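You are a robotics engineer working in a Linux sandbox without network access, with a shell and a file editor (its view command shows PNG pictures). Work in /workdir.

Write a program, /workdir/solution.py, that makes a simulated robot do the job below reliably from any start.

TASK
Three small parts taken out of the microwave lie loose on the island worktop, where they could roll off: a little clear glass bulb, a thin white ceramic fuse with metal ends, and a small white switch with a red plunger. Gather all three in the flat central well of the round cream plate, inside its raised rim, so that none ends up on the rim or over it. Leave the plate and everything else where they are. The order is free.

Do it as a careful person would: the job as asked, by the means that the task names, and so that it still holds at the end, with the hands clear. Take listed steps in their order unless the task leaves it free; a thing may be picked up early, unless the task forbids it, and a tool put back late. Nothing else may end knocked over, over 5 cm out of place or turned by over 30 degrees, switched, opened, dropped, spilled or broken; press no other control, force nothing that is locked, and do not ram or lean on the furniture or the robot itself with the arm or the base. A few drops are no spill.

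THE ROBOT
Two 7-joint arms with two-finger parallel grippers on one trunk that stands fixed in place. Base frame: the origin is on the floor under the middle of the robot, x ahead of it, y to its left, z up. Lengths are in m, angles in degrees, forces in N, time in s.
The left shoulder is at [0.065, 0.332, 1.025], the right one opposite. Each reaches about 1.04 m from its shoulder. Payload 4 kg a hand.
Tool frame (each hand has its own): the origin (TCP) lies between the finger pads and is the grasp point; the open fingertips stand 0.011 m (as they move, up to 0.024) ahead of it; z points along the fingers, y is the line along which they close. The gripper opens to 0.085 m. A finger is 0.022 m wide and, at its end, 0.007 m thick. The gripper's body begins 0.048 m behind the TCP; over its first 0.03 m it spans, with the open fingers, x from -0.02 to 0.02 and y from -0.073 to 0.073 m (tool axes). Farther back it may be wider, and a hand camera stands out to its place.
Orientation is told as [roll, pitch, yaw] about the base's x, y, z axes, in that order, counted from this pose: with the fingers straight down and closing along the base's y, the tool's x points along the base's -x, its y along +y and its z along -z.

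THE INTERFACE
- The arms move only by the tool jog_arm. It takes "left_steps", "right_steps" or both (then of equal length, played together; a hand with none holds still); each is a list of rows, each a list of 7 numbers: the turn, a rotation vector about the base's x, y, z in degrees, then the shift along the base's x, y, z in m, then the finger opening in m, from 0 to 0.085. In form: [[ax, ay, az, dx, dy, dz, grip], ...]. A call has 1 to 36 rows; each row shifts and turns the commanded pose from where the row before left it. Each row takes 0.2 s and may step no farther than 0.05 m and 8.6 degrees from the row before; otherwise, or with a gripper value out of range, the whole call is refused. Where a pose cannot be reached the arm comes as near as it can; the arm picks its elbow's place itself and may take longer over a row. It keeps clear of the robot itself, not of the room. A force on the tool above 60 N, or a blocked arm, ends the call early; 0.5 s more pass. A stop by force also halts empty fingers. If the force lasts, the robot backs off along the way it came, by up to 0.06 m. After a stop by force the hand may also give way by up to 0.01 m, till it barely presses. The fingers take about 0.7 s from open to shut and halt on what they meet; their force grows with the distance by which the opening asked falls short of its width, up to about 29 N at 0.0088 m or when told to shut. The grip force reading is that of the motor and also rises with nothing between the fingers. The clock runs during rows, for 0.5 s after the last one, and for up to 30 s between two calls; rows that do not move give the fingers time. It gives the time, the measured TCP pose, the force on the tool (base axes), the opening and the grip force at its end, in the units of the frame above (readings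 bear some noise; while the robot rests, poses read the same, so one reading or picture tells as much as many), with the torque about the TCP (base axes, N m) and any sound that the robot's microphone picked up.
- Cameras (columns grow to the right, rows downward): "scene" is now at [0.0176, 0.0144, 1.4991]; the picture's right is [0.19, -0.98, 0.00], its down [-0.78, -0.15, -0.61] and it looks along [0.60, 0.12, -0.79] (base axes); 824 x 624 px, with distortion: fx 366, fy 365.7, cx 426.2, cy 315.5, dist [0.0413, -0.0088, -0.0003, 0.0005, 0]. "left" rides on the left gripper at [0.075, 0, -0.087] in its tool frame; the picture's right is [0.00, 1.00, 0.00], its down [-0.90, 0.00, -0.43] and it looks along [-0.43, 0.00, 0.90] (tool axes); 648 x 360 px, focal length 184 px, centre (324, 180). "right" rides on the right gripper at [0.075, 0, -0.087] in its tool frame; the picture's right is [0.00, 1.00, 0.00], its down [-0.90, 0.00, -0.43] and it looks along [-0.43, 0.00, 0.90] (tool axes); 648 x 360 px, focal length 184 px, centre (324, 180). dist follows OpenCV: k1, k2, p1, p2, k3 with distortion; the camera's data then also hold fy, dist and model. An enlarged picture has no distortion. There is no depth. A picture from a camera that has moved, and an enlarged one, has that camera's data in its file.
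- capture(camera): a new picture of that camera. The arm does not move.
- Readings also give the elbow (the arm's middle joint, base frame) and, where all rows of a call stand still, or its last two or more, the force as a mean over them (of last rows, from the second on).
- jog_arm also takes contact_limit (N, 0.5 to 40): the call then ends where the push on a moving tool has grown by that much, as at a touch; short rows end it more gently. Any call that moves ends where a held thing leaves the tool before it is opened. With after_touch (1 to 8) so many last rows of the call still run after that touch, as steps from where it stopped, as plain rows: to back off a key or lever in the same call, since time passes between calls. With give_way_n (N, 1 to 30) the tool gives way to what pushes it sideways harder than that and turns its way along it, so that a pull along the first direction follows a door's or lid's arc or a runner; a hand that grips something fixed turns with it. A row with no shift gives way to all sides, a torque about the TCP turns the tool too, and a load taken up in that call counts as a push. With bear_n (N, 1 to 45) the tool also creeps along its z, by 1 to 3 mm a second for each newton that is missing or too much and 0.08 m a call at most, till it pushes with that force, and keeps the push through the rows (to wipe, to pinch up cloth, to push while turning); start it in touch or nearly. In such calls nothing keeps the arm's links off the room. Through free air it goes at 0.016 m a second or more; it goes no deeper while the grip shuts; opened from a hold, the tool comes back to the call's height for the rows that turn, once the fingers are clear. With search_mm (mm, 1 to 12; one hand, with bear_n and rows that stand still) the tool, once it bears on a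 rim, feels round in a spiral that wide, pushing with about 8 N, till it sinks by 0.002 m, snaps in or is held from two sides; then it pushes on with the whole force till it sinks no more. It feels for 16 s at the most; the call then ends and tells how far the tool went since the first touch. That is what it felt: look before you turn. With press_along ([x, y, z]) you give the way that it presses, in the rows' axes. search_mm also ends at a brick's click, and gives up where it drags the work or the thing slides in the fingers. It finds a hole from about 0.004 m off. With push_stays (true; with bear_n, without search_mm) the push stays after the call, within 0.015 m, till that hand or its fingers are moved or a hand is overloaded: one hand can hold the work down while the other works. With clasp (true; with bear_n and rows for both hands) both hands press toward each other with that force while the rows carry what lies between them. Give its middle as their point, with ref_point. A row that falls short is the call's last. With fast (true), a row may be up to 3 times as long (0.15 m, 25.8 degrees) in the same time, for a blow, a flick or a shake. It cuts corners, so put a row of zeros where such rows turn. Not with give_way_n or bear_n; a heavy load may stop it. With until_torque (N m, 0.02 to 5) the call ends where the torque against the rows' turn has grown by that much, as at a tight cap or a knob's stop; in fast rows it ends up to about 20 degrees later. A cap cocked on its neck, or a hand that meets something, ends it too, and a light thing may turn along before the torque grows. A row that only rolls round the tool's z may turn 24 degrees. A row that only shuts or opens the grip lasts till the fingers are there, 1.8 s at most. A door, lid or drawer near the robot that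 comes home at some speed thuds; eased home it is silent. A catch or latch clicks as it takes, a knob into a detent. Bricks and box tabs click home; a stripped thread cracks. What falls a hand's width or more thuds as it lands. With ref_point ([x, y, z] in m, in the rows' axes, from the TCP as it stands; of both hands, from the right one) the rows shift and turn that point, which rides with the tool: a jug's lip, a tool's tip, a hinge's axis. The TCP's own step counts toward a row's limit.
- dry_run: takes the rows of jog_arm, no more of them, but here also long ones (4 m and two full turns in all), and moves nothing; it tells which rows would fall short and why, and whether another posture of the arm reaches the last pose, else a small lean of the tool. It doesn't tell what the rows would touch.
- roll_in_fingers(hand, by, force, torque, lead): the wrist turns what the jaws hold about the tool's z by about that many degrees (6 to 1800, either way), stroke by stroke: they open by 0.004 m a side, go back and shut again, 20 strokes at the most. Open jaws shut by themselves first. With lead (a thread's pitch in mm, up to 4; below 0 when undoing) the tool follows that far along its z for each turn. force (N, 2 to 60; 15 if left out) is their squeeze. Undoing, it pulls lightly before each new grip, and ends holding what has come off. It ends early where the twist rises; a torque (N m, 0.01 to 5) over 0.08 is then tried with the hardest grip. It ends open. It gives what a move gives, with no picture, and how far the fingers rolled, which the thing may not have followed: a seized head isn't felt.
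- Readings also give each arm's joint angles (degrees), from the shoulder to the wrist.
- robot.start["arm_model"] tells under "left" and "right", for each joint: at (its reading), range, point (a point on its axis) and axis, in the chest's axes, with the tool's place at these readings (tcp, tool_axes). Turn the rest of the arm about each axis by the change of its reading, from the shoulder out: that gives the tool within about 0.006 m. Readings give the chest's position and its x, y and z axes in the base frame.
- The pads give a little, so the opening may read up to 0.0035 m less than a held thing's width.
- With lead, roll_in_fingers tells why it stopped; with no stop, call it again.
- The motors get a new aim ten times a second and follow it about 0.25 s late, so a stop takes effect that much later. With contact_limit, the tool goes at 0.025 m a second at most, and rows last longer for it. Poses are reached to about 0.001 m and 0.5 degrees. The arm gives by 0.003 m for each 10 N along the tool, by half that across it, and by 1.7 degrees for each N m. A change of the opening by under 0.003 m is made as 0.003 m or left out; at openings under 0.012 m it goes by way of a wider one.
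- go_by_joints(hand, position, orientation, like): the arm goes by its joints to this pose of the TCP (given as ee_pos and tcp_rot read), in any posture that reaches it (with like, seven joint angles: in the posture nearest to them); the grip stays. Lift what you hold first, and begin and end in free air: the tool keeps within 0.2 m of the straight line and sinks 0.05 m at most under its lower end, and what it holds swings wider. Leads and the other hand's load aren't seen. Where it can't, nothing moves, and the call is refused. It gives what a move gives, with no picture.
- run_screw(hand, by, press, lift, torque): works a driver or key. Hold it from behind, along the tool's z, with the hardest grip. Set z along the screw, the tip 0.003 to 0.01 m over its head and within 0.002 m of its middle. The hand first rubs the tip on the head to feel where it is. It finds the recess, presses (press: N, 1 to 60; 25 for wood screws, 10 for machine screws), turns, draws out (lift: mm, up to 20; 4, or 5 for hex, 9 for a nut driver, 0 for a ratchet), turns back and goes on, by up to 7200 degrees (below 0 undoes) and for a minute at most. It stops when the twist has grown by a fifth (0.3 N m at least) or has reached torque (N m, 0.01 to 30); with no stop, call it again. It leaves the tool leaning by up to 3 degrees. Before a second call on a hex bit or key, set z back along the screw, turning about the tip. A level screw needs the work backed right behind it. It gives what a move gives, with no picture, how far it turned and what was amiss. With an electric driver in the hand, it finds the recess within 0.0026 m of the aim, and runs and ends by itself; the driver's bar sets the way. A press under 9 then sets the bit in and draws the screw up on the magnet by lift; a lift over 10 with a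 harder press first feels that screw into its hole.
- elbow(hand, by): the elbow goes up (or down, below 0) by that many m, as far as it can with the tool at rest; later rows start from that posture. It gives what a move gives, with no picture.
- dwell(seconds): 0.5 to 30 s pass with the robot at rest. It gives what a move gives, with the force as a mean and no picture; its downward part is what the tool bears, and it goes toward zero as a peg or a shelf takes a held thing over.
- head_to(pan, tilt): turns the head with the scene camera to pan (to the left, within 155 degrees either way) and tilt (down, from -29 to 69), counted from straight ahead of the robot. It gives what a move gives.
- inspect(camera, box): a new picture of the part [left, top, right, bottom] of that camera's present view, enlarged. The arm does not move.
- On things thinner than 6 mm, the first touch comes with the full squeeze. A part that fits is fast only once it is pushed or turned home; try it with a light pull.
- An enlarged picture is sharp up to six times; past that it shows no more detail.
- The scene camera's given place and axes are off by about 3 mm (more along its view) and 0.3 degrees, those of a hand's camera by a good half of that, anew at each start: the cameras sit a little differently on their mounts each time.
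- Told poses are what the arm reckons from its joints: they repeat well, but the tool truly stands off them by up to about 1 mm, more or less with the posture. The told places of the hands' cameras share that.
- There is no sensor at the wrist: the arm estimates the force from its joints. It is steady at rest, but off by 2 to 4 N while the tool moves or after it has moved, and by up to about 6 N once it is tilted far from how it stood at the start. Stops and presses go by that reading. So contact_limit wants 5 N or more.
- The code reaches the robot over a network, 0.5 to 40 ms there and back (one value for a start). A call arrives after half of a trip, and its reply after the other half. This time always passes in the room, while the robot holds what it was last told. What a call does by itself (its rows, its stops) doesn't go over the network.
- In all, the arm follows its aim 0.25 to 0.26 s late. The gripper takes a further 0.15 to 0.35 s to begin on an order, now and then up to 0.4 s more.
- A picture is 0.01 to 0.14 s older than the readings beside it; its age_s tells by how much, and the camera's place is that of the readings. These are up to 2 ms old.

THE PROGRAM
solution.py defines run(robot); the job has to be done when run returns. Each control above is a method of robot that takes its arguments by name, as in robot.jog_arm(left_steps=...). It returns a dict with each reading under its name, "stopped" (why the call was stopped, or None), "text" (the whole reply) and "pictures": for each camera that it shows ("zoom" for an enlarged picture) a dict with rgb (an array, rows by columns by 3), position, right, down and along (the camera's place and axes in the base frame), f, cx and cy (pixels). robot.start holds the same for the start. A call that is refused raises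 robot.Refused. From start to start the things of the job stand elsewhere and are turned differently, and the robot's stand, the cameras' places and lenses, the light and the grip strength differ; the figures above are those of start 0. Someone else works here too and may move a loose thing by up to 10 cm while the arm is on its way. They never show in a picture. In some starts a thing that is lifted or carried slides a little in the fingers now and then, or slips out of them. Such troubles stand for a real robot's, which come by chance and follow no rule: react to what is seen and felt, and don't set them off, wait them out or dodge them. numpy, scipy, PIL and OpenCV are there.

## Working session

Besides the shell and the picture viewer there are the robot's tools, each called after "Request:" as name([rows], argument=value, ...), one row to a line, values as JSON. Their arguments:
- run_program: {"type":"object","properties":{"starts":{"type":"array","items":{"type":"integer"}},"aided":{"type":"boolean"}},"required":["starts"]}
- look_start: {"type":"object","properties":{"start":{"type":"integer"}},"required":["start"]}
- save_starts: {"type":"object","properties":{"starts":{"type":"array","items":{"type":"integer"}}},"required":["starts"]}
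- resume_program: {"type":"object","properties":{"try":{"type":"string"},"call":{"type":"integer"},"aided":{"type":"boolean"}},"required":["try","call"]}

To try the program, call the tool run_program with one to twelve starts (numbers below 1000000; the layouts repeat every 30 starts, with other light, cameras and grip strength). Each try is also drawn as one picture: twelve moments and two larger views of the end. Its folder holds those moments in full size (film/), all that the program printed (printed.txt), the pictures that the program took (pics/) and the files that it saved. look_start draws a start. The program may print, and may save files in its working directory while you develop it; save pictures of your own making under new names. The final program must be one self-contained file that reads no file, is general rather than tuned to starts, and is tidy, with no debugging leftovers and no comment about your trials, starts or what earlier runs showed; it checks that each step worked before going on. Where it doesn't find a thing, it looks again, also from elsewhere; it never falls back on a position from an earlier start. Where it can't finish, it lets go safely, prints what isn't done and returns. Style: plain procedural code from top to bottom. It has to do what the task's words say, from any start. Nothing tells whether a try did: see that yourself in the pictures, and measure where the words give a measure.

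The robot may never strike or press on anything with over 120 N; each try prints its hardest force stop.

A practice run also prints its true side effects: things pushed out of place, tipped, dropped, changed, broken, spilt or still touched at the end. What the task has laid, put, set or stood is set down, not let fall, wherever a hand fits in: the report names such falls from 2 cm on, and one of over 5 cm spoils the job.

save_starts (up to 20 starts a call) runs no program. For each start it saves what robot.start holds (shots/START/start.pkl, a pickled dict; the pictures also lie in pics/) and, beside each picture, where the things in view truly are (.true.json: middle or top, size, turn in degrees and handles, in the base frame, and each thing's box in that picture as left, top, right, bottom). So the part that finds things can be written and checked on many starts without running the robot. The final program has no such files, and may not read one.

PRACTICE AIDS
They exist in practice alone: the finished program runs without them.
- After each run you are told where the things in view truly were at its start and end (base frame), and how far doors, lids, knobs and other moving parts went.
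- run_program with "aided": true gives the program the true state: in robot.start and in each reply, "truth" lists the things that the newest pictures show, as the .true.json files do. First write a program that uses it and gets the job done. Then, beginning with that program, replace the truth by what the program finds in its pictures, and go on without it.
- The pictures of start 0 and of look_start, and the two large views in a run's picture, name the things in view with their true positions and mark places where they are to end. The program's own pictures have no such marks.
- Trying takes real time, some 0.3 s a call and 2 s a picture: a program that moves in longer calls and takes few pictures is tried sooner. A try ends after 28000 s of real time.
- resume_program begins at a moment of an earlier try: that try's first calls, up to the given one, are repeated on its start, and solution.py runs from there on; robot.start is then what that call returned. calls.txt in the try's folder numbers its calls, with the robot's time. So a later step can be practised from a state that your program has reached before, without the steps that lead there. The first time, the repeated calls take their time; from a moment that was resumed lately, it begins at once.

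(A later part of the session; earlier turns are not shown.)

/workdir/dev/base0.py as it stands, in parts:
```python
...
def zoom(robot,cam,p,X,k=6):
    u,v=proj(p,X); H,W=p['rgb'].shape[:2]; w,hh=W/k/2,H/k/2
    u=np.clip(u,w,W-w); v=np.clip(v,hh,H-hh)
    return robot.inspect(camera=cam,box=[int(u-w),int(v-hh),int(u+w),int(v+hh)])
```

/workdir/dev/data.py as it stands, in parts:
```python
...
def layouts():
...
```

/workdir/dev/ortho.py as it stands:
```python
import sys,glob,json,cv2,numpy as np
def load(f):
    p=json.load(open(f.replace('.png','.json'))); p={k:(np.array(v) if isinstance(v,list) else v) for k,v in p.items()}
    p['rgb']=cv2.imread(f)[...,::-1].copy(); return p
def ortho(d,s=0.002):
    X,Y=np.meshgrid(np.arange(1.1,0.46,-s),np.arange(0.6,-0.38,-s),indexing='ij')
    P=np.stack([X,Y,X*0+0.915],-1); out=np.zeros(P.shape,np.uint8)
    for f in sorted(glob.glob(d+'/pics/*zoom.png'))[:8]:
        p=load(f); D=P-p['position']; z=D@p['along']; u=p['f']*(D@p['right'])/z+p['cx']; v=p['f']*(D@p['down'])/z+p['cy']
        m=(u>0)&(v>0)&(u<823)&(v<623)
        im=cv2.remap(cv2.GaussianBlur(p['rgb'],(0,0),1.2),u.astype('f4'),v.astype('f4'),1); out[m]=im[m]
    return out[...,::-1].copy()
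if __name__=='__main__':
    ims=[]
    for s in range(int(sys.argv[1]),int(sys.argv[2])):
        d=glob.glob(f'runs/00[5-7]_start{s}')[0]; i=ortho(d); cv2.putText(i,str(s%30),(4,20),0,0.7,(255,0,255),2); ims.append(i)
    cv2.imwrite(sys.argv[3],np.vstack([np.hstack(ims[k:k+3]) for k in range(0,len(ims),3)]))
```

View /tmp/a.png

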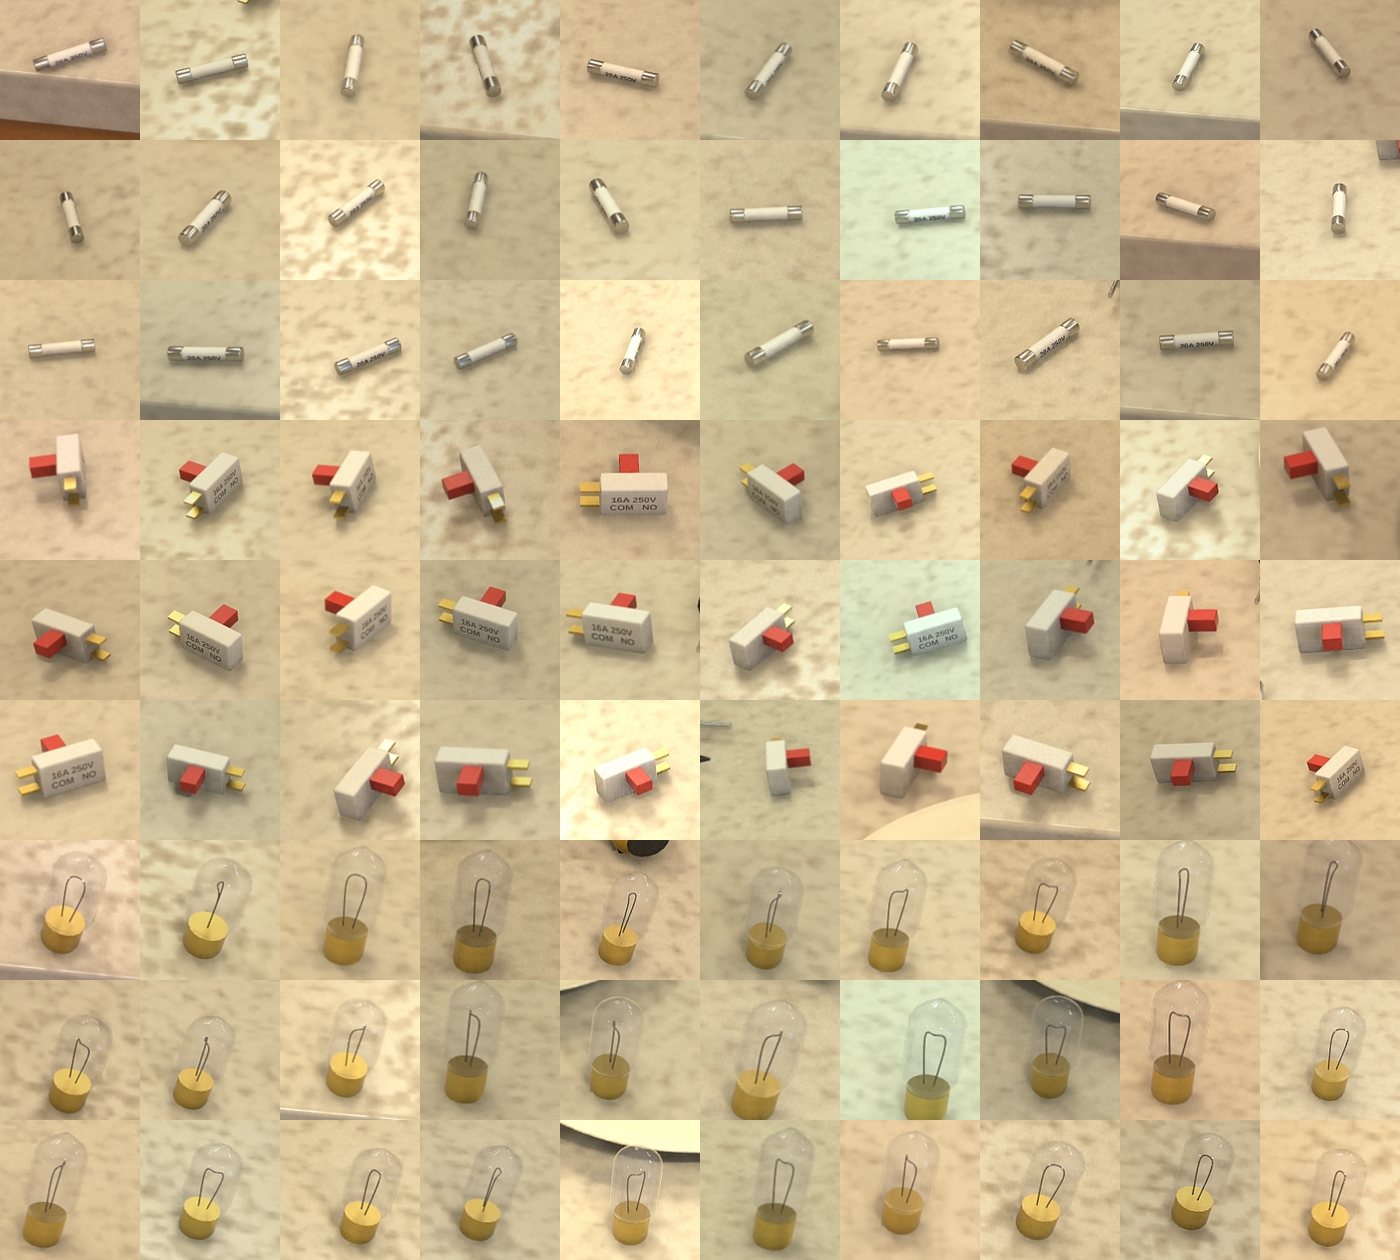

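```bash
mkdir -p /workdir/src; cd /workdir; cat > src/10_models.py <<'E'
"""Gather the bulb, the fuse and the switch in the well of the plate.

The head camera finds the plate and the parts.  Each part is measured again by a hand camera,
gripped, carried low and set down by touch.  The worktop is surveyed anew after every move, until
all three parts are seen inside the well.
"""
import itertools

import cv2
import numpy as np
from scipy import ndimage
from scipy.spatial import cKDTree
from scipy.spatial.transform import Rotation

MM = 0.001
UP = np.array([0.0, 0.0, 1.0])
WORKTOP = 0.915
PLATE_RADIUS, WELL_RADIUS = 0.0995, 0.0585
RIM_HEIGHT, WELL_HEIGHT = 0.020, 0.006


# ---------------------------------------------------------------- shapes of the parts

def turn(axis, degrees):
    """Rotation matrix about 'x', 'y' or 'z'."""
    return Rotation.from_euler(axis, degrees, degrees=True).as_matrix()


def lattice(xs, ys, zs):
    """All points with these coordinates (given in mm, returned in m)."""
    return np.array(list(itertools.product(xs, ys, zs)), float) * MM


def rod(*sections):
    """Corner points of a round solid along x, from its (x, radius) sections in mm."""
    angles = np.radians(np.arange(0, 360, 20))
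    return np.array([[x, r * np.cos(a), r * np.sin(a)] for x, r in sections for a in angles]) * MM


# Each solid is (look, corner points, side of the part's main body that it sits on).
# The first solid of a part is the one that shows best and by which the part is spotted.
SOLIDS = {
    "switch": [("red", lattice((-6, 2), (-16, -5), (0, 6)), (0, -1, 0)),
               ("white", lattice((-18, 10), (-5, 5), (-8, 8)), (0, 0, 0)),
               ("brass", lattice((10, 18), (-2.4, 2.4), (3.6, 4.4)), (1, 0, 0.01)),
               ("brass", lattice((10, 18), (-2.4, 2.4), (-4.4, -3.6)), (1, 0, -0.01))],
    "fuse": [("metal", rod((9.8, 3.15), (16, 3.15)), (1, 0, 0)),
             ("white", rod((-9.8, 3.0), (9.8, 3.0)), (0, 0, 0)),
             ("metal", rod((-16, 3.15), (-9.8, 3.15)), (-1, 0, 0))],
    "bulb": [("brass", rod((-26, 8.5), (-12, 8.5)), (0, 0, 0)),
             ("wire", rod((-8, 2.5), (10, 2.5)), (1, 0, 0)),
             ("glass", rod((-12, 8.5), (-7, 11), (16, 11), (22, 8), (26, 1)), (1, 0, 0))],
}
CORNERS = {name: np.vstack([solid[1] for solid in solids]) for name, solids in SOLIDS.items()}

# The ways in which each part can lie, the likeliest first.
RESTS = {
    "switch": [turn("x", roll) for roll in (0, 180, -90, 40, 150)],
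    "fuse": [np.eye(3)],
    "bulb": [turn("y", -90), turn("y", -7)],
}


def ground(xy, plate):
    """Height of the worktop or of the plate under these places."""
    if plate is None:
        return np.full(np.shape(xy)[:-1], WORKTOP)
    radius = np.linalg.norm(xy - plate, axis=-1)
    return WORKTOP + np.interp(radius, [WELL_RADIUS, PLATE_RADIUS], [WELL_HEIGHT, RIM_HEIGHT], right=0)


def placed(points, part):
    """Points of a part's own frame in the base frame."""
    return points @ part["axes"].T + part["centre"]


E
cat > src/20_vision.py <<'E'
# ---------------------------------------------------------------- pictures

def project(view, points):
    """Pixels at which points of the base frame appear."""
    offset = np.asarray(points) - view["position"]
    depth = np.maximum(offset @ view["along"], 1e-3)
    x, y = offset @ view["right"] / depth, offset @ view["down"] / depth
    if "dist" in view:
        square = np.minimum(x * x + y * y, 3.0)
        bend = 1 + view["dist"][0] * square + view["dist"][1] * square ** 2
        x, y = x * bend, y * bend
    return np.stack([view["f"] * x + view["cx"], view["f"] * y + view["cy"]], -1)


def at_height(view, pixels, z):
    """Where the rays through pixels of an undistorted picture reach the height z."""
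    x, y = np.moveaxis((np.asarray(pixels) - [view["cx"], view["cy"]]) / view["f"], -1, 0)
    rays = view["along"] + x[..., None] * view["right"] + y[..., None] * view["down"]
    return view["position"] + rays * ((z - view["position"][2]) / np.minimum(rays[..., 2:], -0.05))


def resample(view, points):
    """The colours seen at a grid of points, black where the picture ends."""
    pixels = project(view, points).astype(np.float32)
    return cv2.remap(view["rgb"], pixels[..., 0], pixels[..., 1], cv2.INTER_LINEAR)


def log_colours(rgb, blur):
    return cv2.GaussianBlur(np.log(rgb.astype(np.float32) + 8), (0, 0), blur)


def ramp(values, low, high):
    return np.clip((values - low) / (high - low), 0, 1)


def looks(rgb):
    """For each pixel, how much it has each look, judged against the cream ground around it."""
    colours = log_colours(rgb, 0.7)
    light = colours.mean(-1)
    cream = (light > np.percentile(light, 85) - 0.5) & (np.ptp(colours, axis=-1) < 0.8)
    r, g, b = np.moveaxis(colours - np.median(colours[cream] if cream.any() else colours[0], axis=0), -1, 0)
    light, yellow = (r + g + b) / 3, (r + g) / 2 - b
    red = ramp(r - g, 0.35, 0.65)
    brass = ramp(yellow, 0.16, 0.34) * ramp(r - g, 0.4, 0.25) * ramp(light, -1.7, -1.3)
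    plain = 1 - np.maximum(red, brass)
    dent = cv2.morphologyEx(light, cv2.MORPH_BLACKHAT, np.ones((9, 9)))
    wire = cv2.morphologyEx(light, cv2.MORPH_BLACKHAT, np.ones((5, 5)))
    return {"red": red,
            "brass": brass,
            "white": ramp(yellow, 0.08, -0.08) * ramp(light, -0.9, -0.5) * ramp(dent, 0.3, 0.1) * plain,
            "metal": ramp(cv2.blur(np.maximum(dent, -0.5 * light), (3, 3)), 0.1, 0.3) * plain,
            "wire": cv2.dilate(ramp(wire, 0.12, 0.25), np.ones((17, 17))) * ramp(light, -1.2, -0.8)}


def edge_field(rgb, blur, faint):
    """Edge direction as (cos, sin) of twice its angle; the length falls to 0 for faint edges."""
    colours = log_colours(rgb, blur)
    gx, gy = (cv2.Sobel(colours, cv2.CV_32F, *order, scale=1 / 8) for order in ((1, 0), (0, 1)))
    xx, yy, xy = (gx * gx).mean(-1), (gy * gy).mean(-1), (gx * gy).mean(-1)
    return np.dstack([xx - yy, 2 * xy]) / (xx + yy + faint ** 2)[..., None]


def close_up(picture, point, size=300, pitch=0.35 * MM):
    """The part of a picture around a point, at a fixed scale, with its looks and edges."""
    distance = np.linalg.norm(point - picture["position"])
    along = (point - picture["position"]) / distance
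    right = np.cross(picture["down"], along)
    right /= np.linalg.norm(right)
    down = np.cross(along, right)
    steps = (np.arange(size) - size / 2) * pitch
    rgb = resample(picture, point + steps[None, :, None] * right + steps[:, None, None] * down)
    edges = edge_field(rgb, 1.0, 0.015)
    return {"position": picture["position"], "right": right, "down": down, "along": along, "rgb": rgb,
            "f": distance / pitch, "cx": size / 2, "cy": size / 2, "looks": looks(rgb),
            "edges": cv2.GaussianBlur(edges, (0, 0), 0.8), "soft edges": cv2.GaussianBlur(edges, (0, 0), 2.5)}


# ---------------------------------------------------------------- finding the parts

def outline_points(polygon):
    """Evenly spaced points on a convex polygon, with their outward normals."""
    sides = np.roll(polygon, -1, axis=0) - polygon
    lengths = np.hypot(*sides.T) + 1e-9
    ends = np.cumsum(lengths)
    at = np.arange(1.0, ends[-1], 2.0)
    side = np.searchsorted(ends, at)
    along = sides[side] / lengths[side, None]
    return polygon[side] + along * (at - ends[side] + lengths[side])[:, None], along[:, ::-1] * [1, -1]


def pixel_values(image, points):
    column, row = np.clip(np.rint(points).astype(int), 0, len(image) - 1).T
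    return image[row, column]


def match(view, part, edges="edges"):
    """How well a part in this pose explains a close-up: a value for each look and for the outline."""
    solids = SOLIDS[part["name"]]
    toward = (view["position"] - part["centre"]) @ part["axes"]
    labels = np.zeros(view["rgb"].shape[:2], np.uint8)
    polygons = [cv2.convexHull(project(view, placed(s[1], part)).astype(np.float32))[:, 0] for s in solids]
    for i in sorted(range(len(solids)), key=lambda i: (solids[i][0] not in ("glass", "wire"),
                                                       solids[i][0] != "glass", toward @ solids[i][2])):
        cv2.fillConvexPoly(labels, np.rint(polygons[i] * 16).astype(np.int32), i + 1, shift=4)
    sums = {}
    for i, (look, _, _) in enumerate(solids):
        points, normals = outline_points(polygons[i])
        shown = pixel_values(labels, points - 1.2 * normals) == i + 1
        points, normals = points[shown], normals[shown]
        if look != "wire" and len(points):
            where = points.astype(np.float32)[None]
            field = cv2.remap(view[edges], where[..., 0], where[..., 1], cv2.INTER_LINEAR)[0]
            agreement = field[:, 0] * (2 * normals[:, 0] ** 2 - 1) + field[:, 1] * 2 * normals.prod(1)
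            weight = 0.3 if look == "glass" else 1.0
            sums["outline"] = sums.get("outline", 0) + weight * np.array([agreement.sum(), len(points)])
        if look != "glass":
            mask = cv2.compare(labels, i + 1, cv2.CMP_EQ)
            area = cv2.countNonZero(mask)
            value = cv2.mean(view["looks"][look], mask)[0]
            around = np.vstack([points + 4 * normals, points + 9 * normals])
            around = around[pixel_values(labels, around) != i + 1]
            if look in ("red", "brass", "metal") and len(around):
                value -= pixel_values(view["looks"][look], around).mean()
            sums[look] = sums.get(look, 0) + np.array([value * area + 10, area + 40])
    return {key: total / count for key, (total, count) in sums.items()}


def rate(view, part, edges="edges"):
    """One number for the match, from about 0 (nothing there) to 1."""
    values = match(view, part, edges)
    outline = values.pop("outline", 0.0)
    return 0.5 * outline + 0.5 * np.mean(list(values.values()))


def lay(name, rest, x, y, yaw, plate):
    """A part lying on the worktop or the plate in one of its ways."""
    xy = np.array([x, y])
    axes = turn("z", yaw) @ RESTS[name][rest]
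    if plate is not None and WELL_RADIUS < np.linalg.norm(xy - plate) < PLATE_RADIUS:
        outward = np.append(xy - plate, 0) / np.linalg.norm(xy - plate)
        slope = np.arctan2(RIM_HEIGHT - WELL_HEIGHT, PLATE_RADIUS - WELL_RADIUS)
        axes = Rotation.from_rotvec(np.cross(outward, UP) * slope).as_matrix() @ axes
    foot = (CORNERS[name] @ RESTS[name][rest][2]).min()
    return {"name": name, "rest": rest, "yaw": yaw, "axes": axes,
            "centre": np.array([x, y, ground(xy, plate) - foot])}


def climb(rating, start, steps, rounds):
    """Raise rating(values) by trying steps in each value and halving them."""
    best, values, steps = rating(start), np.array(start, float), np.array(steps, float)
    for _ in range(rounds):
        for _ in range(6):
            before = best
            for change in np.vstack([np.diag(steps), -np.diag(steps)]):
                tried = rating(values + change)
                if tried > best:
                    best, values = tried, values + change
            if best == before:
                break
        steps /= 2
    return best, values


def fit(picture, name, pixel, plate):
    """The best pose of a part whose first solid shows at this pixel, with its score."""
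    spot = at_height(picture, pixel, WORKTOP + 6 * MM)
    view = close_up(picture, at_height(picture, pixel, ground(spot[:2], plate) + 6 * MM))
    mark = SOLIDS[name][0][1].mean(0)

    def posed(rest, values):
        x, y, yaw = values
        offset = turn("z", yaw) @ RESTS[name][rest] @ mark
        return lay(name, rest, x - offset[0], y - offset[1], yaw, plate)

    guesses = []
    for rest in range(len(RESTS[name])):
        x, y, _ = at_height(picture, pixel, placed(mark, posed(rest, [*spot[:2], 0]))[2])
        for yaw in range(0, 1 if (name, rest) == ("bulb", 0) else 360, 15):
            guesses.append((rate(view, posed(rest, [x, y, yaw]), "soft edges"), rest, [x, y, yaw]))
    guesses.sort(key=lambda guess: -guess[0])
    best = {"score": -1.0}
    for score, rest, values in guesses[:6]:
        if score < max(0.15, guesses[0][0] - 0.15):
            break
        _, values = climb(lambda v: rate(view, posed(rest, v), "soft edges"), values, [1.5 * MM, 1.5 * MM, 6], 2)
        score, values = climb(lambda v: rate(view, posed(rest, v)), values, [0.5 * MM, 0.5 * MM, 2], 3)
        if score - 0.02 * (rest > 0) > best["score"]:
            best = dict(posed(rest, values), score=score - 0.02 * (rest > 0))
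    if "name" in best:
        best["match"] = match(view, best)
    return best


def blobs(picture, mask, smallest, largest):
    """Middle pixels of the patches of a mask whose areas (mm2) lie between the limits."""
    _, _, stats, middles = cv2.connectedComponentsWithStats(mask.astype(np.uint8))
    offsets = at_height(picture, middles[1:], WORKTOP + 6 * MM) - picture["position"]
    depth = offsets @ picture["along"]
    areas = stats[1:, cv2.CC_STAT_AREA] * (depth / picture["f"] / MM) ** 2 * depth / np.linalg.norm(offsets, axis=1)
    return middles[1:][(areas > smallest) & (areas < largest)]


def spots(picture, name):
    """Pixels at which the first solid of a part might be."""
    maps = looks(picture["rgb"])
    if name == "switch":
        return blobs(picture, maps["red"] > 0.5, 15, 260)
    if name == "bulb":
        return blobs(picture, cv2.blur(maps["brass"], (5, 5)) > 0.5, 90, 600)
    middle = at_height(picture, np.array(picture["rgb"].shape[1::-1]) / 2, WORKTOP)
    per_mm = picture["f"] * MM / ((middle - picture["position"]) @ picture["along"])
    metal = cv2.GaussianBlur(maps["metal"], (0, 0), 2 * per_mm)
    caps = metal - cv2.GaussianBlur(maps["metal"], (0, 0), 7 * per_mm)
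    peaks = (caps == ndimage.maximum_filter(caps, int(7 * per_mm))) & (caps > 0.15)
    pixels = np.argwhere(peaks)[:, ::-1].astype(float)
    places = at_height(picture, pixels, WORKTOP + 4 * MM)
    pairs = []
    for i, j in itertools.combinations(range(len(pixels)), 2):
        if abs(np.linalg.norm(places[i] - places[j]) - 26 * MM) < 8 * MM:
            step = places[j] - places[i]
            aside = np.cross(step, UP)
            around = places[i] + np.array([(a + 0.5) * step + b * aside for a, b in (
                (-1, 0), (1, 0), (-0.5, 0.45), (0, 0.45), (0.5, 0.45), (-0.5, -0.45), (0, -0.45), (0.5, -0.45))])
            u, v = project(picture, around).T
            clutter = ndimage.map_coordinates(metal, [v, u], order=1, mode="nearest").mean()
            pairs.append((min(caps[peaks][i], caps[peaks][j]) - clutter, i))
    return pixels[list({i: 0 for value, i in sorted(pairs, reverse=True)[:6] if value > 0})]


E
cat > dev/test_head.py <<'E'
import sys,glob,json,time,numpy as np
sys.path.insert(0,'/workdir/dev')
from ortho import load
exec(open('/workdir/src/10_models.py').read()+open('/workdir/src/20_vision.py').read())
L=json.load(open('/workdir/dev/layouts.json'))
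def one(s):
    T=L[str(s%30)]; out=[]; t=time.time()
    pics=[load(f) for f in sorted(glob.glob(f'/workdir/runs/00[5-7]_start{s}/pics/*zoom.png'))]
    for name in sys.argv[1].split(','):
        true=[];false=[];n=0
        for p in pics:
            for px in spots(p,name):
                n+=1
                r=fit(p,name,px,np.array(T['plate'][0][:2]))
                if 'name' not in r: continue
                (true if np.linalg.norm(r['centre']-T[name][0])<0.016 else false).append(r)
        f=lambda r:'%.2f r%d '%(r['score'],r['rest'])+' '.join('%s%.2f'%(k[0],v) for k,v in sorted(r['match'].items()))
        line=f'{s} {name} n={n} '
        if true:
            r=max(true,key=lambda r:r['score']); m=180 if name=='fuse' else 360
            line+=f(r)+' e=%s dy=%.0f'%(np.round((r['centre']-T[name][0])[:2]*1000),0 if name=='bulb' else (r['yaw']-T[name][1]+m/2)%m-m/2)
        else: line+='MISSED'
        if false:
            r=max(false,key=lambda r:r['score']); line+=' | '+f(r)+str(np.round(r['centre'][:2],2))
        out.append(line+' t=%.0f'%(time.time()-t))
    return '\n'.join(out)
if __name__=='__main__':
    import multiprocessing as mp
    cv2.setNumThreads(1)
    with mp.Pool(2) as P:
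        for o in P.imap(one,range(60,90)): print(o,flush=True)
E
export OMP_NUM_THREADS=1 OPENBLAS_NUM_THREADS=1; python3 dev/test_head.py switch,fuse,bulb | sort -s -k2,2
```

```text
60 bulb n=19 0.70 r0 b0.80 o0.54 w0.94 e=[ 5. -1.] dy=0 | 0.47 r1 b0.37 o0.47 w0.66[0.45 0.36] t=28
61 bulb n=14 0.71 r0 b0.79 o0.56 w0.94 e=[ 2. -3.] dy=0 | 0.32 r1 b0.49 o0.27 w0.33[ 0.81 -0.27] t=22
62 bulb n=19 0.70 r0 b0.70 o0.57 w0.94 e=[ 4. -1.] dy=0 | 0.46 r1 b0.79 o0.55 w0.01[ 0.82 -0.15] t=22
63 bulb n=14 0.69 r0 b0.63 o0.58 w0.96 e=[-1.  4.] dy=0 | 0.30 r1 b0.37 o0.33 w0.26[ 0.8  -0.23] t=20
64 bulb n=14 0.72 r0 b0.79 o0.56 w0.95 e=[-6.  2.] dy=0 | 0.37 r1 b0.51 o0.21 w0.65[ 0.81 -0.26] t=21
65 bulb n=21 0.70 r0 b0.75 o0.55 w0.95 e=[-4. -1.] dy=0 | 0.36 r1 b0.18 o0.20 w0.93[0.43 0.32] t=23
66 bulb n=16 0.71 r0 b0.66 o0.61 w0.96 e=[-5.  7.] dy=0 | 0.37 r1 b0.12 o0.35 w0.72[0.41 0.55] t=22
67 bulb n=22 0.70 r0 b0.79 o0.53 w0.95 e=[4. 2.] dy=0 | 0.32 r1 b0.18 o0.23 w0.72[ 0.82 -0.43] t=22
68 bulb n=21 0.71 r0 b0.64 o0.62 w0.96 e=[6. 3.] dy=0 | 0.28 r1 b0.21 o0.17 w0.64[ 0.74 -0.33] t=27
69 bulb n=19 0.73 r0 b0.72 o0.63 w0.95 e=[12.  1.] dy=0 | 0.46 r1 b0.82 o0.53 w0.01[ 0.79 -0.15] t=22
70 bulb n=17 0.70 r0 b0.78 o0.54 w0.95 e=[-8. -3.] dy=0 | 0.32 r1 b0.52 o0.17 w0.50[ 0.81 -0.22] t=26
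71 bulb n=15 0.69 r0 b0.78 o0.52 w0.95 e=[-9.  5.] dy=0 | 0.36 r1 b0.59 o0.30 w0.33[ 0.82 -0.44] t=23
72 bulb n=19 0.72 r0 b0.78 o0.58 w0.94 e=[ 2. -2.] dy=0 | 0.34 r1 b0.30 o0.15 w0.86[0.42 0.57] t=22
73 bulb n=16 0.70 r0 b0.64 o0.59 w0.96 e=[6. 7.] dy=0 | 0.35 r1 b0.23 o0.18 w0.88[0.43 0.54] t=20
74 bulb n=11 0.67 r0 b0.71 o0.51 w0.95 e=[0. 7.] dy=0 | 0.41 r1 b0.01 o0.42 w0.85[ 0.48 -0.39] t=21
75 bulb n=14 0.70 r0 b0.78 o0.53 w0.95 e=[-6.  2.] dy=0 | 0.34 r1 b0.38 o0.33 w0.41[ 0.83 -0.44] t=23
76 bulb n=11 0.67 r0 b0.62 o0.56 w0.95 e=[-6. -8.] dy=0 | 0.35 r1 b0.53 o0.22 w0.53[ 0.81 -0.27] t=22
77 bulb n=19 0.70 r0 b0.72 o0.57 w0.93 e=[ 2. -1.] dy=0 | 0.33 r1 b0.21 o0.13 w0.92[0.41 0.54] t=20
78 bulb n=20 0.71 r0 b0.63 o0.63 w0.94 e=[6. 5.] dy=0 | 0.35 r1 b0.19 o0.27 w0.78[0.41 0.54] t=21
79 bulb n=20 0.71 r0 b0.77 o0.55 w0.95 e=[-1. -3.] dy=0 | 0.36 r1 b0.19 o0.27 w0.79[0.48 0.6 ] t=19
80 bulb n=16 0.71 r0 b0.69 o0.60 w0.96 e=[-0.  7.] dy=0 | 0.36 r1 b0.37 o0.11 w0.92[0.42 0.58] t=22
81 bulb n=13 0.70 r0 b0.79 o0.53 w0.95 e=[0. 0.] dy=0 | 0.53 r1 b0.80 o0.40 w0.59[ 1.06 -0.1 ] t=21
82 bulb n=12 0.70 r0 b0.79 o0.53 w0.95 e=[-1. -9.] dy=0 | 0.49 r1 b0.61 o0.37 w0.69[ 1.  -0.1] t=24
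83 bulb n=17 0.72 r0 b0.79 o0.56 w0.95 e=[-0.  0.] dy=0 | 0.48 r1 b0.74 o0.33 w0.60[ 1.05 -0.1 ] t=21
84 bulb n=14 0.70 r0 b0.70 o0.57 w0.95 e=[-2. -2.] dy=0 | 0.37 r1 b-0.03 o0.46 w0.65[ 0.45 -0.04] t=21
85 bulb n=20 0.71 r0 b0.66 o0.62 w0.96 e=[ 2. -4.] dy=0 | 0.39 r1 b0.23 o0.30 w0.82[0.48 0.6 ] t=19
86 bulb n=15 0.69 r0 b0.74 o0.53 w0.95 e=[5. 1.] dy=0 | 0.34 r1 b0.18 o0.20 w0.86[ 0.61 -0.34] t=20
87 bulb n=20 0.71 r0 b0.80 o0.54 w0.95 e=[1. 0.] dy=0 | 0.33 r1 b0.21 o0.19 w0.80[ 0.66 -0.38] t=21
88 bulb n=19 0.71 r0 b0.80 o0.54 w0.95 e=[ 8. -6.] dy=0 | 0.33 r1 b0.19 o0.22 w0.79[ 0.62 -0.35] t=24
89 bulb n=22 0.68 r0 b0.78 o0.49 w0.95 e=[-3. -2.] dy=0 | 0.43 r0 b0.28 o0.31 w0.81[0.45 0.24] t=26
60 fuse n=44 0.53 r0 m0.34 o0.48 w0.81 e=[8. 4.] dy=-8 | 0.47 r0 m0.35 o0.32 w0.89[ 0.76 -0.44] t=24
61 fuse n=39 0.52 r0 m0.39 o0.54 w0.63 e=[-3. -2.] dy=3 | 0.48 r0 m-0.01 o0.53 w0.89[ 0.46 -0.3 ] t=19
62 fuse n=38 0.64 r0 m0.27 o0.69 w0.91 e=[ 2. -1.] dy=0 | 0.48 r0 m-0.00 o0.52 w0.89[ 0.46 -0.3 ] t=18
63 fuse n=39 0.66 r0 m0.63 o0.67 w0.65 e=[2. 3.] dy=1 | 0.48 r0 m-0.00 o0.51 w0.90[ 0.46 -0.29] t=18
64 fuse n=39 0.59 r0 m0.44 o0.58 w0.76 e=[-3.  3.] dy=-1 | 0.44 r0 m-0.15 o0.52 w0.88[ 0.46 -0.29] t=18
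65 fuse n=33 0.56 r0 m0.29 o0.56 w0.84 e=[-1.  0.] dy=2 | 0.44 r0 m-0.00 o0.47 w0.82[ 0.5  -0.26] t=19
66 fuse n=39 0.63 r0 m0.41 o0.61 w0.88 e=[-2.  4.] dy=0 | 0.46 r0 m0.03 o0.45 w0.90[ 0.5  -0.29] t=19
67 fuse n=35 0.54 r0 m0.30 o0.55 w0.77 e=[4. 3.] dy=1 | 0.45 r0 m-0.02 o0.47 w0.88[ 0.51 -0.29] t=19
68 fuse n=41 0.65 r0 m0.38 o0.66 w0.89 e=[2. 2.] dy=1 | 0.49 r0 m0.40 o0.32 w0.92[ 0.64 -0.38] t=25
69 fuse n=29 0.66 r0 m0.50 o0.66 w0.82 e=[12.  2.] dy=-1 | 0.45 r0 m-0.00 o0.47 w0.87[ 0.51 -0.29] t=18
70 fuse n=44 0.71 r0 m0.63 o0.69 w0.84 e=[-5. -3.] dy=0 | 0.47 r0 m0.32 o0.33 w0.89[ 0.74 -0.44] t=23
71 fuse n=38 0.58 r0 m0.40 o0.56 w0.81 e=[-6.  1.] dy=1 | 0.45 r0 m0.02 o0.45 w0.89[ 0.5  -0.29] t=20
72 fuse n=34 MISSED | 0.44 r0 m-0.00 o0.46 w0.82[ 0.51 -0.26] t=19
73 fuse n=33 0.65 r0 m0.36 o0.68 w0.89 e=[5. 7.] dy=0 | 0.47 r0 m0.34 o0.38 w0.76[ 0.59 -0.14] t=17
74 fuse n=37 0.69 r0 m0.62 o0.68 w0.80 e=[2. 9.] dy=0 | 0.44 r0 m0.45 o0.45 w0.41[0.73 0.1 ] t=18
75 fuse n=37 0.54 r0 m0.25 o0.51 w0.91 e=[-3.  1.] dy=-6 | 0.46 r0 m0.01 o0.47 w0.90[ 0.5  -0.29] t=20
76 fuse n=40 MISSED | 0.56 r0 m0.49 o0.48 w0.80[0.86 0.6 ] t=20
77 fuse n=32 0.61 r0 m0.31 o0.61 w0.90 e=[ 6. -1.] dy=0 | 0.46 r0 m-0.02 o0.49 w0.89[ 0.51 -0.29] t=17
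78 fuse n=37 0.69 r0 m0.49 o0.70 w0.89 e=[2. 3.] dy=0 | 0.44 r0 m0.04 o0.42 w0.89[ 0.51 -0.29] t=18
79 fuse n=35 0.74 r0 m0.59 o0.74 w0.88 e=[ 1. -4.] dy=0 | 0.46 r0 m0.21 o0.37 w0.91[ 0.65 -0.42] t=16
80 fuse n=41 0.54 r0 m0.18 o0.53 w0.89 e=[0. 4.] dy=3 | 0.58 r0 m0.53 o0.54 w0.71[0.87 0.58] t=19
81 fuse n=37 0.61 r0 m0.43 o0.59 w0.83 e=[-3.  1.] dy=-1 | 0.42 r0 m-0.03 o0.41 w0.89[ 0.51 -0.33] t=17
82 fuse n=41 0.57 r0 m0.47 o0.53 w0.76 e=[ -4. -10.] dy=-2 | 0.56 r0 m0.53 o0.53 w0.64[0.86 0.58] t=21
83 fuse n=39 0.62 r0 m0.28 o0.65 w0.91 e=[-1.  2.] dy=-1 | 0.56 r0 m0.51 o0.57 w0.62[0.92 0.59] t=18
84 fuse n=36 0.63 r0 m0.48 o0.61 w0.83 e=[-1. -2.] dy=0 | 0.43 r0 m0.21 o0.29 w0.93[ 0.68 -0.43] t=19
85 fuse n=33 0.63 r0 m0.32 o0.65 w0.91 e=[ 5. -3.] dy=0 | 0.47 r0 m0.22 o0.38 w0.89[ 0.65 -0.42] t=16
86 fuse n=31 0.64 r0 m0.31 o0.67 w0.92 e=[5. 3.] dy=0 | 0.45 r0 m0.02 o0.43 w0.91[ 0.51 -0.29] t=17
87 fuse n=38 MISSED | 0.48 r0 m0.01 o0.51 w0.88[ 0.46 -0.29] t=17
88 fuse n=35 0.52 r0 m0.29 o0.50 w0.78 e=[ 6. -2.] dy=5 | 0.45 r0 m0.00 o0.46 w0.88[ 0.51 -0.3 ] t=20
89 fuse n=40 0.57 r0 m0.36 o0.54 w0.83 e=[-5. -4.] dy=2 | 0.48 r0 m0.21 o0.38 w0.92[ 0.6  -0.37] t=23
60 switch n=15 0.69 r0 b0.51 o0.67 r0.82 w0.79 e=[12.  4.] dy=-0 | 0.31 r3 b0.07 o0.20 r0.91 w0.38[ 0.58 -0.31] t=8
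61 switch n=11 0.61 r0 b0.36 o0.55 r0.85 w0.82 e=[ 1. -0.] dy=-0 | 0.31 r1 b0.08 o0.26 r0.72 w0.38[ 0.77 -0.44] t=6
62 switch n=10 0.71 r0 b0.72 o0.63 r0.82 w0.85 e=[2. 1.] dy=0 | 0.31 r1 b0.08 o0.26 r0.72 w0.39[ 0.77 -0.44] t=6
63 switch n=9 0.60 r0 b0.38 o0.60 r0.70 w0.72 e=[2. 3.] dy=0 | 0.30 r1 b0.05 o0.30 r0.61 w0.35[ 0.66 -0.4 ] t=5
64 switch n=9 0.70 r0 b0.59 o0.63 r0.87 w0.86 e=[-2.  2.] dy=0 | 0.31 r1 b0.07 o0.27 r0.70 w0.38[ 0.76 -0.43] t=5
65 switch n=16 0.69 r0 b0.70 o0.61 r0.84 w0.78 e=[-1.  0.] dy=-2 | 0.33 r1 b0.31 o0.21 r0.60 w0.58[0.72 0.19] t=8
66 switch n=12 0.71 r0 b0.64 o0.65 r0.80 w0.89 e=[-2.  4.] dy=0 | 0.31 r1 b0.06 o0.25 r0.81 w0.40[ 0.65 -0.37] t=6
67 switch n=14 0.70 r0 b0.74 o0.59 r0.84 w0.87 e=[5. 4.] dy=1 | 0.31 r3 b0.09 o0.20 r0.89 w0.37[ 0.63 -0.36] t=7
68 switch n=18 0.58 r0 b0.14 o0.55 r0.82 w0.83 e=[3. 2.] dy=1 | 0.30 r3 b0.10 o0.20 r0.84 w0.36[ 0.68 -0.31] t=9
69 switch n=14 0.72 r0 b0.66 o0.70 r0.81 w0.78 e=[13.  2.] dy=-0 | 0.31 r3 b0.09 o0.20 r0.89 w0.37[ 0.64 -0.36] t=7
70 switch n=12 0.71 r0 b0.73 o0.64 r0.84 w0.79 e=[-6. -4.] dy=-1 | 0.31 r3 b0.06 o0.21 r0.89 w0.38[ 0.57 -0.31] t=8
71 switch n=10 0.61 r0 b0.25 o0.58 r0.84 w0.80 e=[-5.  2.] dy=-1 | 0.32 r1 b0.05 o0.28 r0.81 w0.33[ 0.64 -0.37] t=6
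72 switch n=17 0.72 r0 b0.75 o0.62 r0.85 w0.87 e=[ 6. -3.] dy=-0 | 0.32 r1 b0.14 o0.30 r0.44 w0.55[ 0.82 -0.4 ] t=8
73 switch n=14 0.70 r0 b0.69 o0.61 r0.82 w0.87 e=[5. 6.] dy=0 | 0.31 r1 b0.05 o0.27 r0.74 w0.38[ 0.65 -0.37] t=6
74 switch n=10 0.35 r0 b0.30 o0.18 r0.56 w0.73 e=[ 7. 14.] dy=-22 | 0.34 r0 b0.29 o0.14 r0.59 w0.72[0.89 0.3 ] t=6
75 switch n=13 0.59 r0 b0.09 o0.61 r0.80 w0.81 e=[-3.  2.] dy=1 | 0.31 r1 b0.05 o0.27 r0.80 w0.34[ 0.64 -0.38] t=7
76 switch n=10 0.69 r0 b0.64 o0.61 r0.81 w0.87 e=[ -2. -10.] dy=-1 | 0.29 r1 b0.58 o0.20 r0.36 w0.31[ 0.71 -0.41] t=6
77 switch n=11 0.73 r0 b0.63 o0.68 r0.84 w0.89 e=[ 7. -1.] dy=0 | 0.30 r3 b0.09 o0.19 r0.90 w0.38[ 0.63 -0.36] t=6
78 switch n=11 0.70 r0 b0.48 o0.66 r0.82 w0.91 e=[3. 5.] dy=0 | 0.31 r3 b0.09 o0.19 r0.89 w0.40[ 0.64 -0.36] t=6
79 switch n=11 0.73 r0 b0.76 o0.65 r0.81 w0.86 e=[ 1. -4.] dy=-2 | 0.29 r3 b0.08 o0.16 r0.89 w0.38[ 0.68 -0.37] t=5
80 switch n=9 0.30 r2 b0.05 o0.30 r0.30 w0.66 e=[3. 4.] dy=-160 | 0.30 r1 b0.05 o0.27 r0.78 w0.27[ 0.63 -0.43] t=5
81 switch n=11 0.69 r0 b0.68 o0.59 r0.82 w0.85 e=[-1.  1.] dy=-0 | 0.31 r1 b0.05 o0.33 r0.59 w0.35[ 0.65 -0.43] t=6
82 switch n=13 0.57 r0 b0.07 o0.56 r0.78 w0.90 e=[-3. -9.] dy=2 | 0.32 r1 b0.09 o0.28 r0.70 w0.41[1.05 0.11] t=7
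83 switch n=12 0.68 r0 b0.60 o0.61 r0.78 w0.85 e=[-1.  2.] dy=-0 | 0.31 r1 b0.05 o0.33 r0.59 w0.35[ 0.65 -0.43] t=6
84 switch n=13 0.63 r0 b0.27 o0.61 r0.82 w0.84 e=[-1. -2.] dy=0 | 0.28 r3 b0.08 o0.18 r0.87 w0.34[ 0.68 -0.36] t=6
85 switch n=11 0.69 r0 b0.39 o0.67 r0.79 w0.92 e=[ 6. -2.] dy=-0 | 0.32 r1 b0.07 o0.33 r0.71 w0.31[ 0.83 -0.43] t=5
86 switch n=13 0.70 r0 b0.51 o0.68 r0.81 w0.83 e=[9. 2.] dy=0 | 0.31 r3 b0.09 o0.20 r0.89 w0.42[ 0.64 -0.36] t=6
87 switch n=9 0.62 r0 b0.37 o0.57 r0.80 w0.84 e=[2. 2.] dy=0 | 0.30 r1 b0.05 o0.30 r0.62 w0.36[ 0.66 -0.4 ] t=5
88 switch n=13 0.71 r0 b0.65 o0.64 r0.83 w0.85 e=[ 5. -0.] dy=-1 | 0.30 r3 b0.09 o0.20 r0.88 w0.37[ 0.64 -0.37] t=7
89 switch n=17 0.70 r0 b0.77 o0.58 r0.86 w0.83 e=[-6. -6.] dy=0 | 0.31 r4 b0.32 o0.26 r0.47 w0.43[ 0.82 -0.39] t=9
```

```bash
cd /workdir; cat > dev/show.py <<'E'
import sys,glob,json,time,numpy as np
sys.path.insert(0,'/workdir/dev')
from ortho import load
exec(open('/workdir/src/10_models.py').read()+open('/workdir/src/20_vision.py').read())
L=json.load(open('/workdir/dev/layouts.json'))
def overlay(view,part,k=2):
    im=cv2.resize(view['rgb'],None,fx=k,fy=k,interpolation=cv2.INTER_CUBIC)[...,::-1].copy()
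    for s in SOLIDS[part['name']]:
        h=cv2.convexHull(((project(view,placed(s[1],part))+0.5)*k-0.5).astype('f4'))
        cv2.polylines(im,[np.rint(h*16).astype('i4')],True,(255,0,0),1,cv2.LINE_AA,4)
    return im
def strip(p,part,keys,size=130):
    v=close_up(p,part['centre'],300); a=150-size//2; c=lambda i,k=1:i[a*k:(a+size)*k,a*k:(a+size)*k]
    ims=[c(overlay(v,part,2),2)]+[cv2.resize(cv2.cvtColor((c(v['looks'][k])*255).astype('u1'),cv2.COLOR_GRAY2BGR),None,fx=2,fy=2) for k in keys]
    return np.hstack(ims)
if __name__=='__main__':
    rows=[]
    for s in (60,72,75,76,80,87,88,84):
        T=L[str(s%30)]; best=None
        for f in sorted(glob.glob(f'/workdir/runs/00[5-7]_start{s}/pics/*zoom.png')):
            p=load(f); u,v=project(p,T['fuse'][0]); m=min(u,v,824-u,626-v)
            if best is None or m>best[0]: best=(m,p)
        p=best[1]; v=close_up(p,np.array(T['fuse'][0]))
        g=max(((rate(v,lay('fuse',0,T['fuse'][0][0]+dx*MM,T['fuse'][0][1]+dy*MM,T['fuse'][1],None)),dx,dy) for dx in range(-13,14) for dy in range(-12,13)))
        r=lay('fuse',0,T['fuse'][0][0]+g[1]*MM,T['fuse'][0][1]+g[2]*MM,T['fuse'][1],None); print(s,g,match(v,r))
        rows.append(strip(p,r,['metal','white']))
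    cv2.imwrite('/tmp/a.png',np.vstack([np.hstack(rows[i:i+2]) for i in range(0,len(rows),2)]))
E
python3 dev/show.py | cut -c1-200
```

```text
60 (np.float64(0.5375519534600623), 10, 5) {'outline': np.float64(0.49220524219221007), 'metal': np.float64(0.2880988411711657), 'white': np.float64(0.8776984882846633)}
72 (np.float64(0.5264245600509002), 5, -2) {'outline': np.float64(0.47452884840176385), 'metal': np.float64(0.3838511807832445), 'white': np.float64(0.7727893626168288)}
75 (np.float64(0.5157727079352569), -3, 1) {'outline': np.float64(0.44872813906267034), 'metal': np.float64(0.2548255623161019), 'white': np.float64(0.910808991299585)}
76 (np.float64(0.5453078138913188), -2, -11) {'outline': np.float64(0.5491898005859357), 'metal': np.float64(0.27451920685944736), 'white': np.float64(0.8083324475339564)}
80 (np.float64(0.5067075741664477), 0, 4) {'outline': np.float64(0.46406152332804645), 'metal': np.float64(0.21726424678679435), 'white': np.float64(0.8814430032229035)}
87 (np.float64(0.5514074170558652), 4, 2) {'outline': np.float64(0.5232378380221021), 'metal': np.float64(0.36189159806609006), 'white': np.float64(0.7972623941131665)}
88 (np.float64(0.4915247688479385), 6, -2) {'outline': np.float64(0.43250437440462575), 'metal': np.float64(0.3044806111123136), 'white': np.float64(0.7966097154701888)}
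84 (np.float64(0.616270098449335), -1, -2) {'outline': np.float64(0.5790014170686324), 'metal': np.float64(0.48178803006136217), 'white': np.float64(0.8252895295987128)}
```

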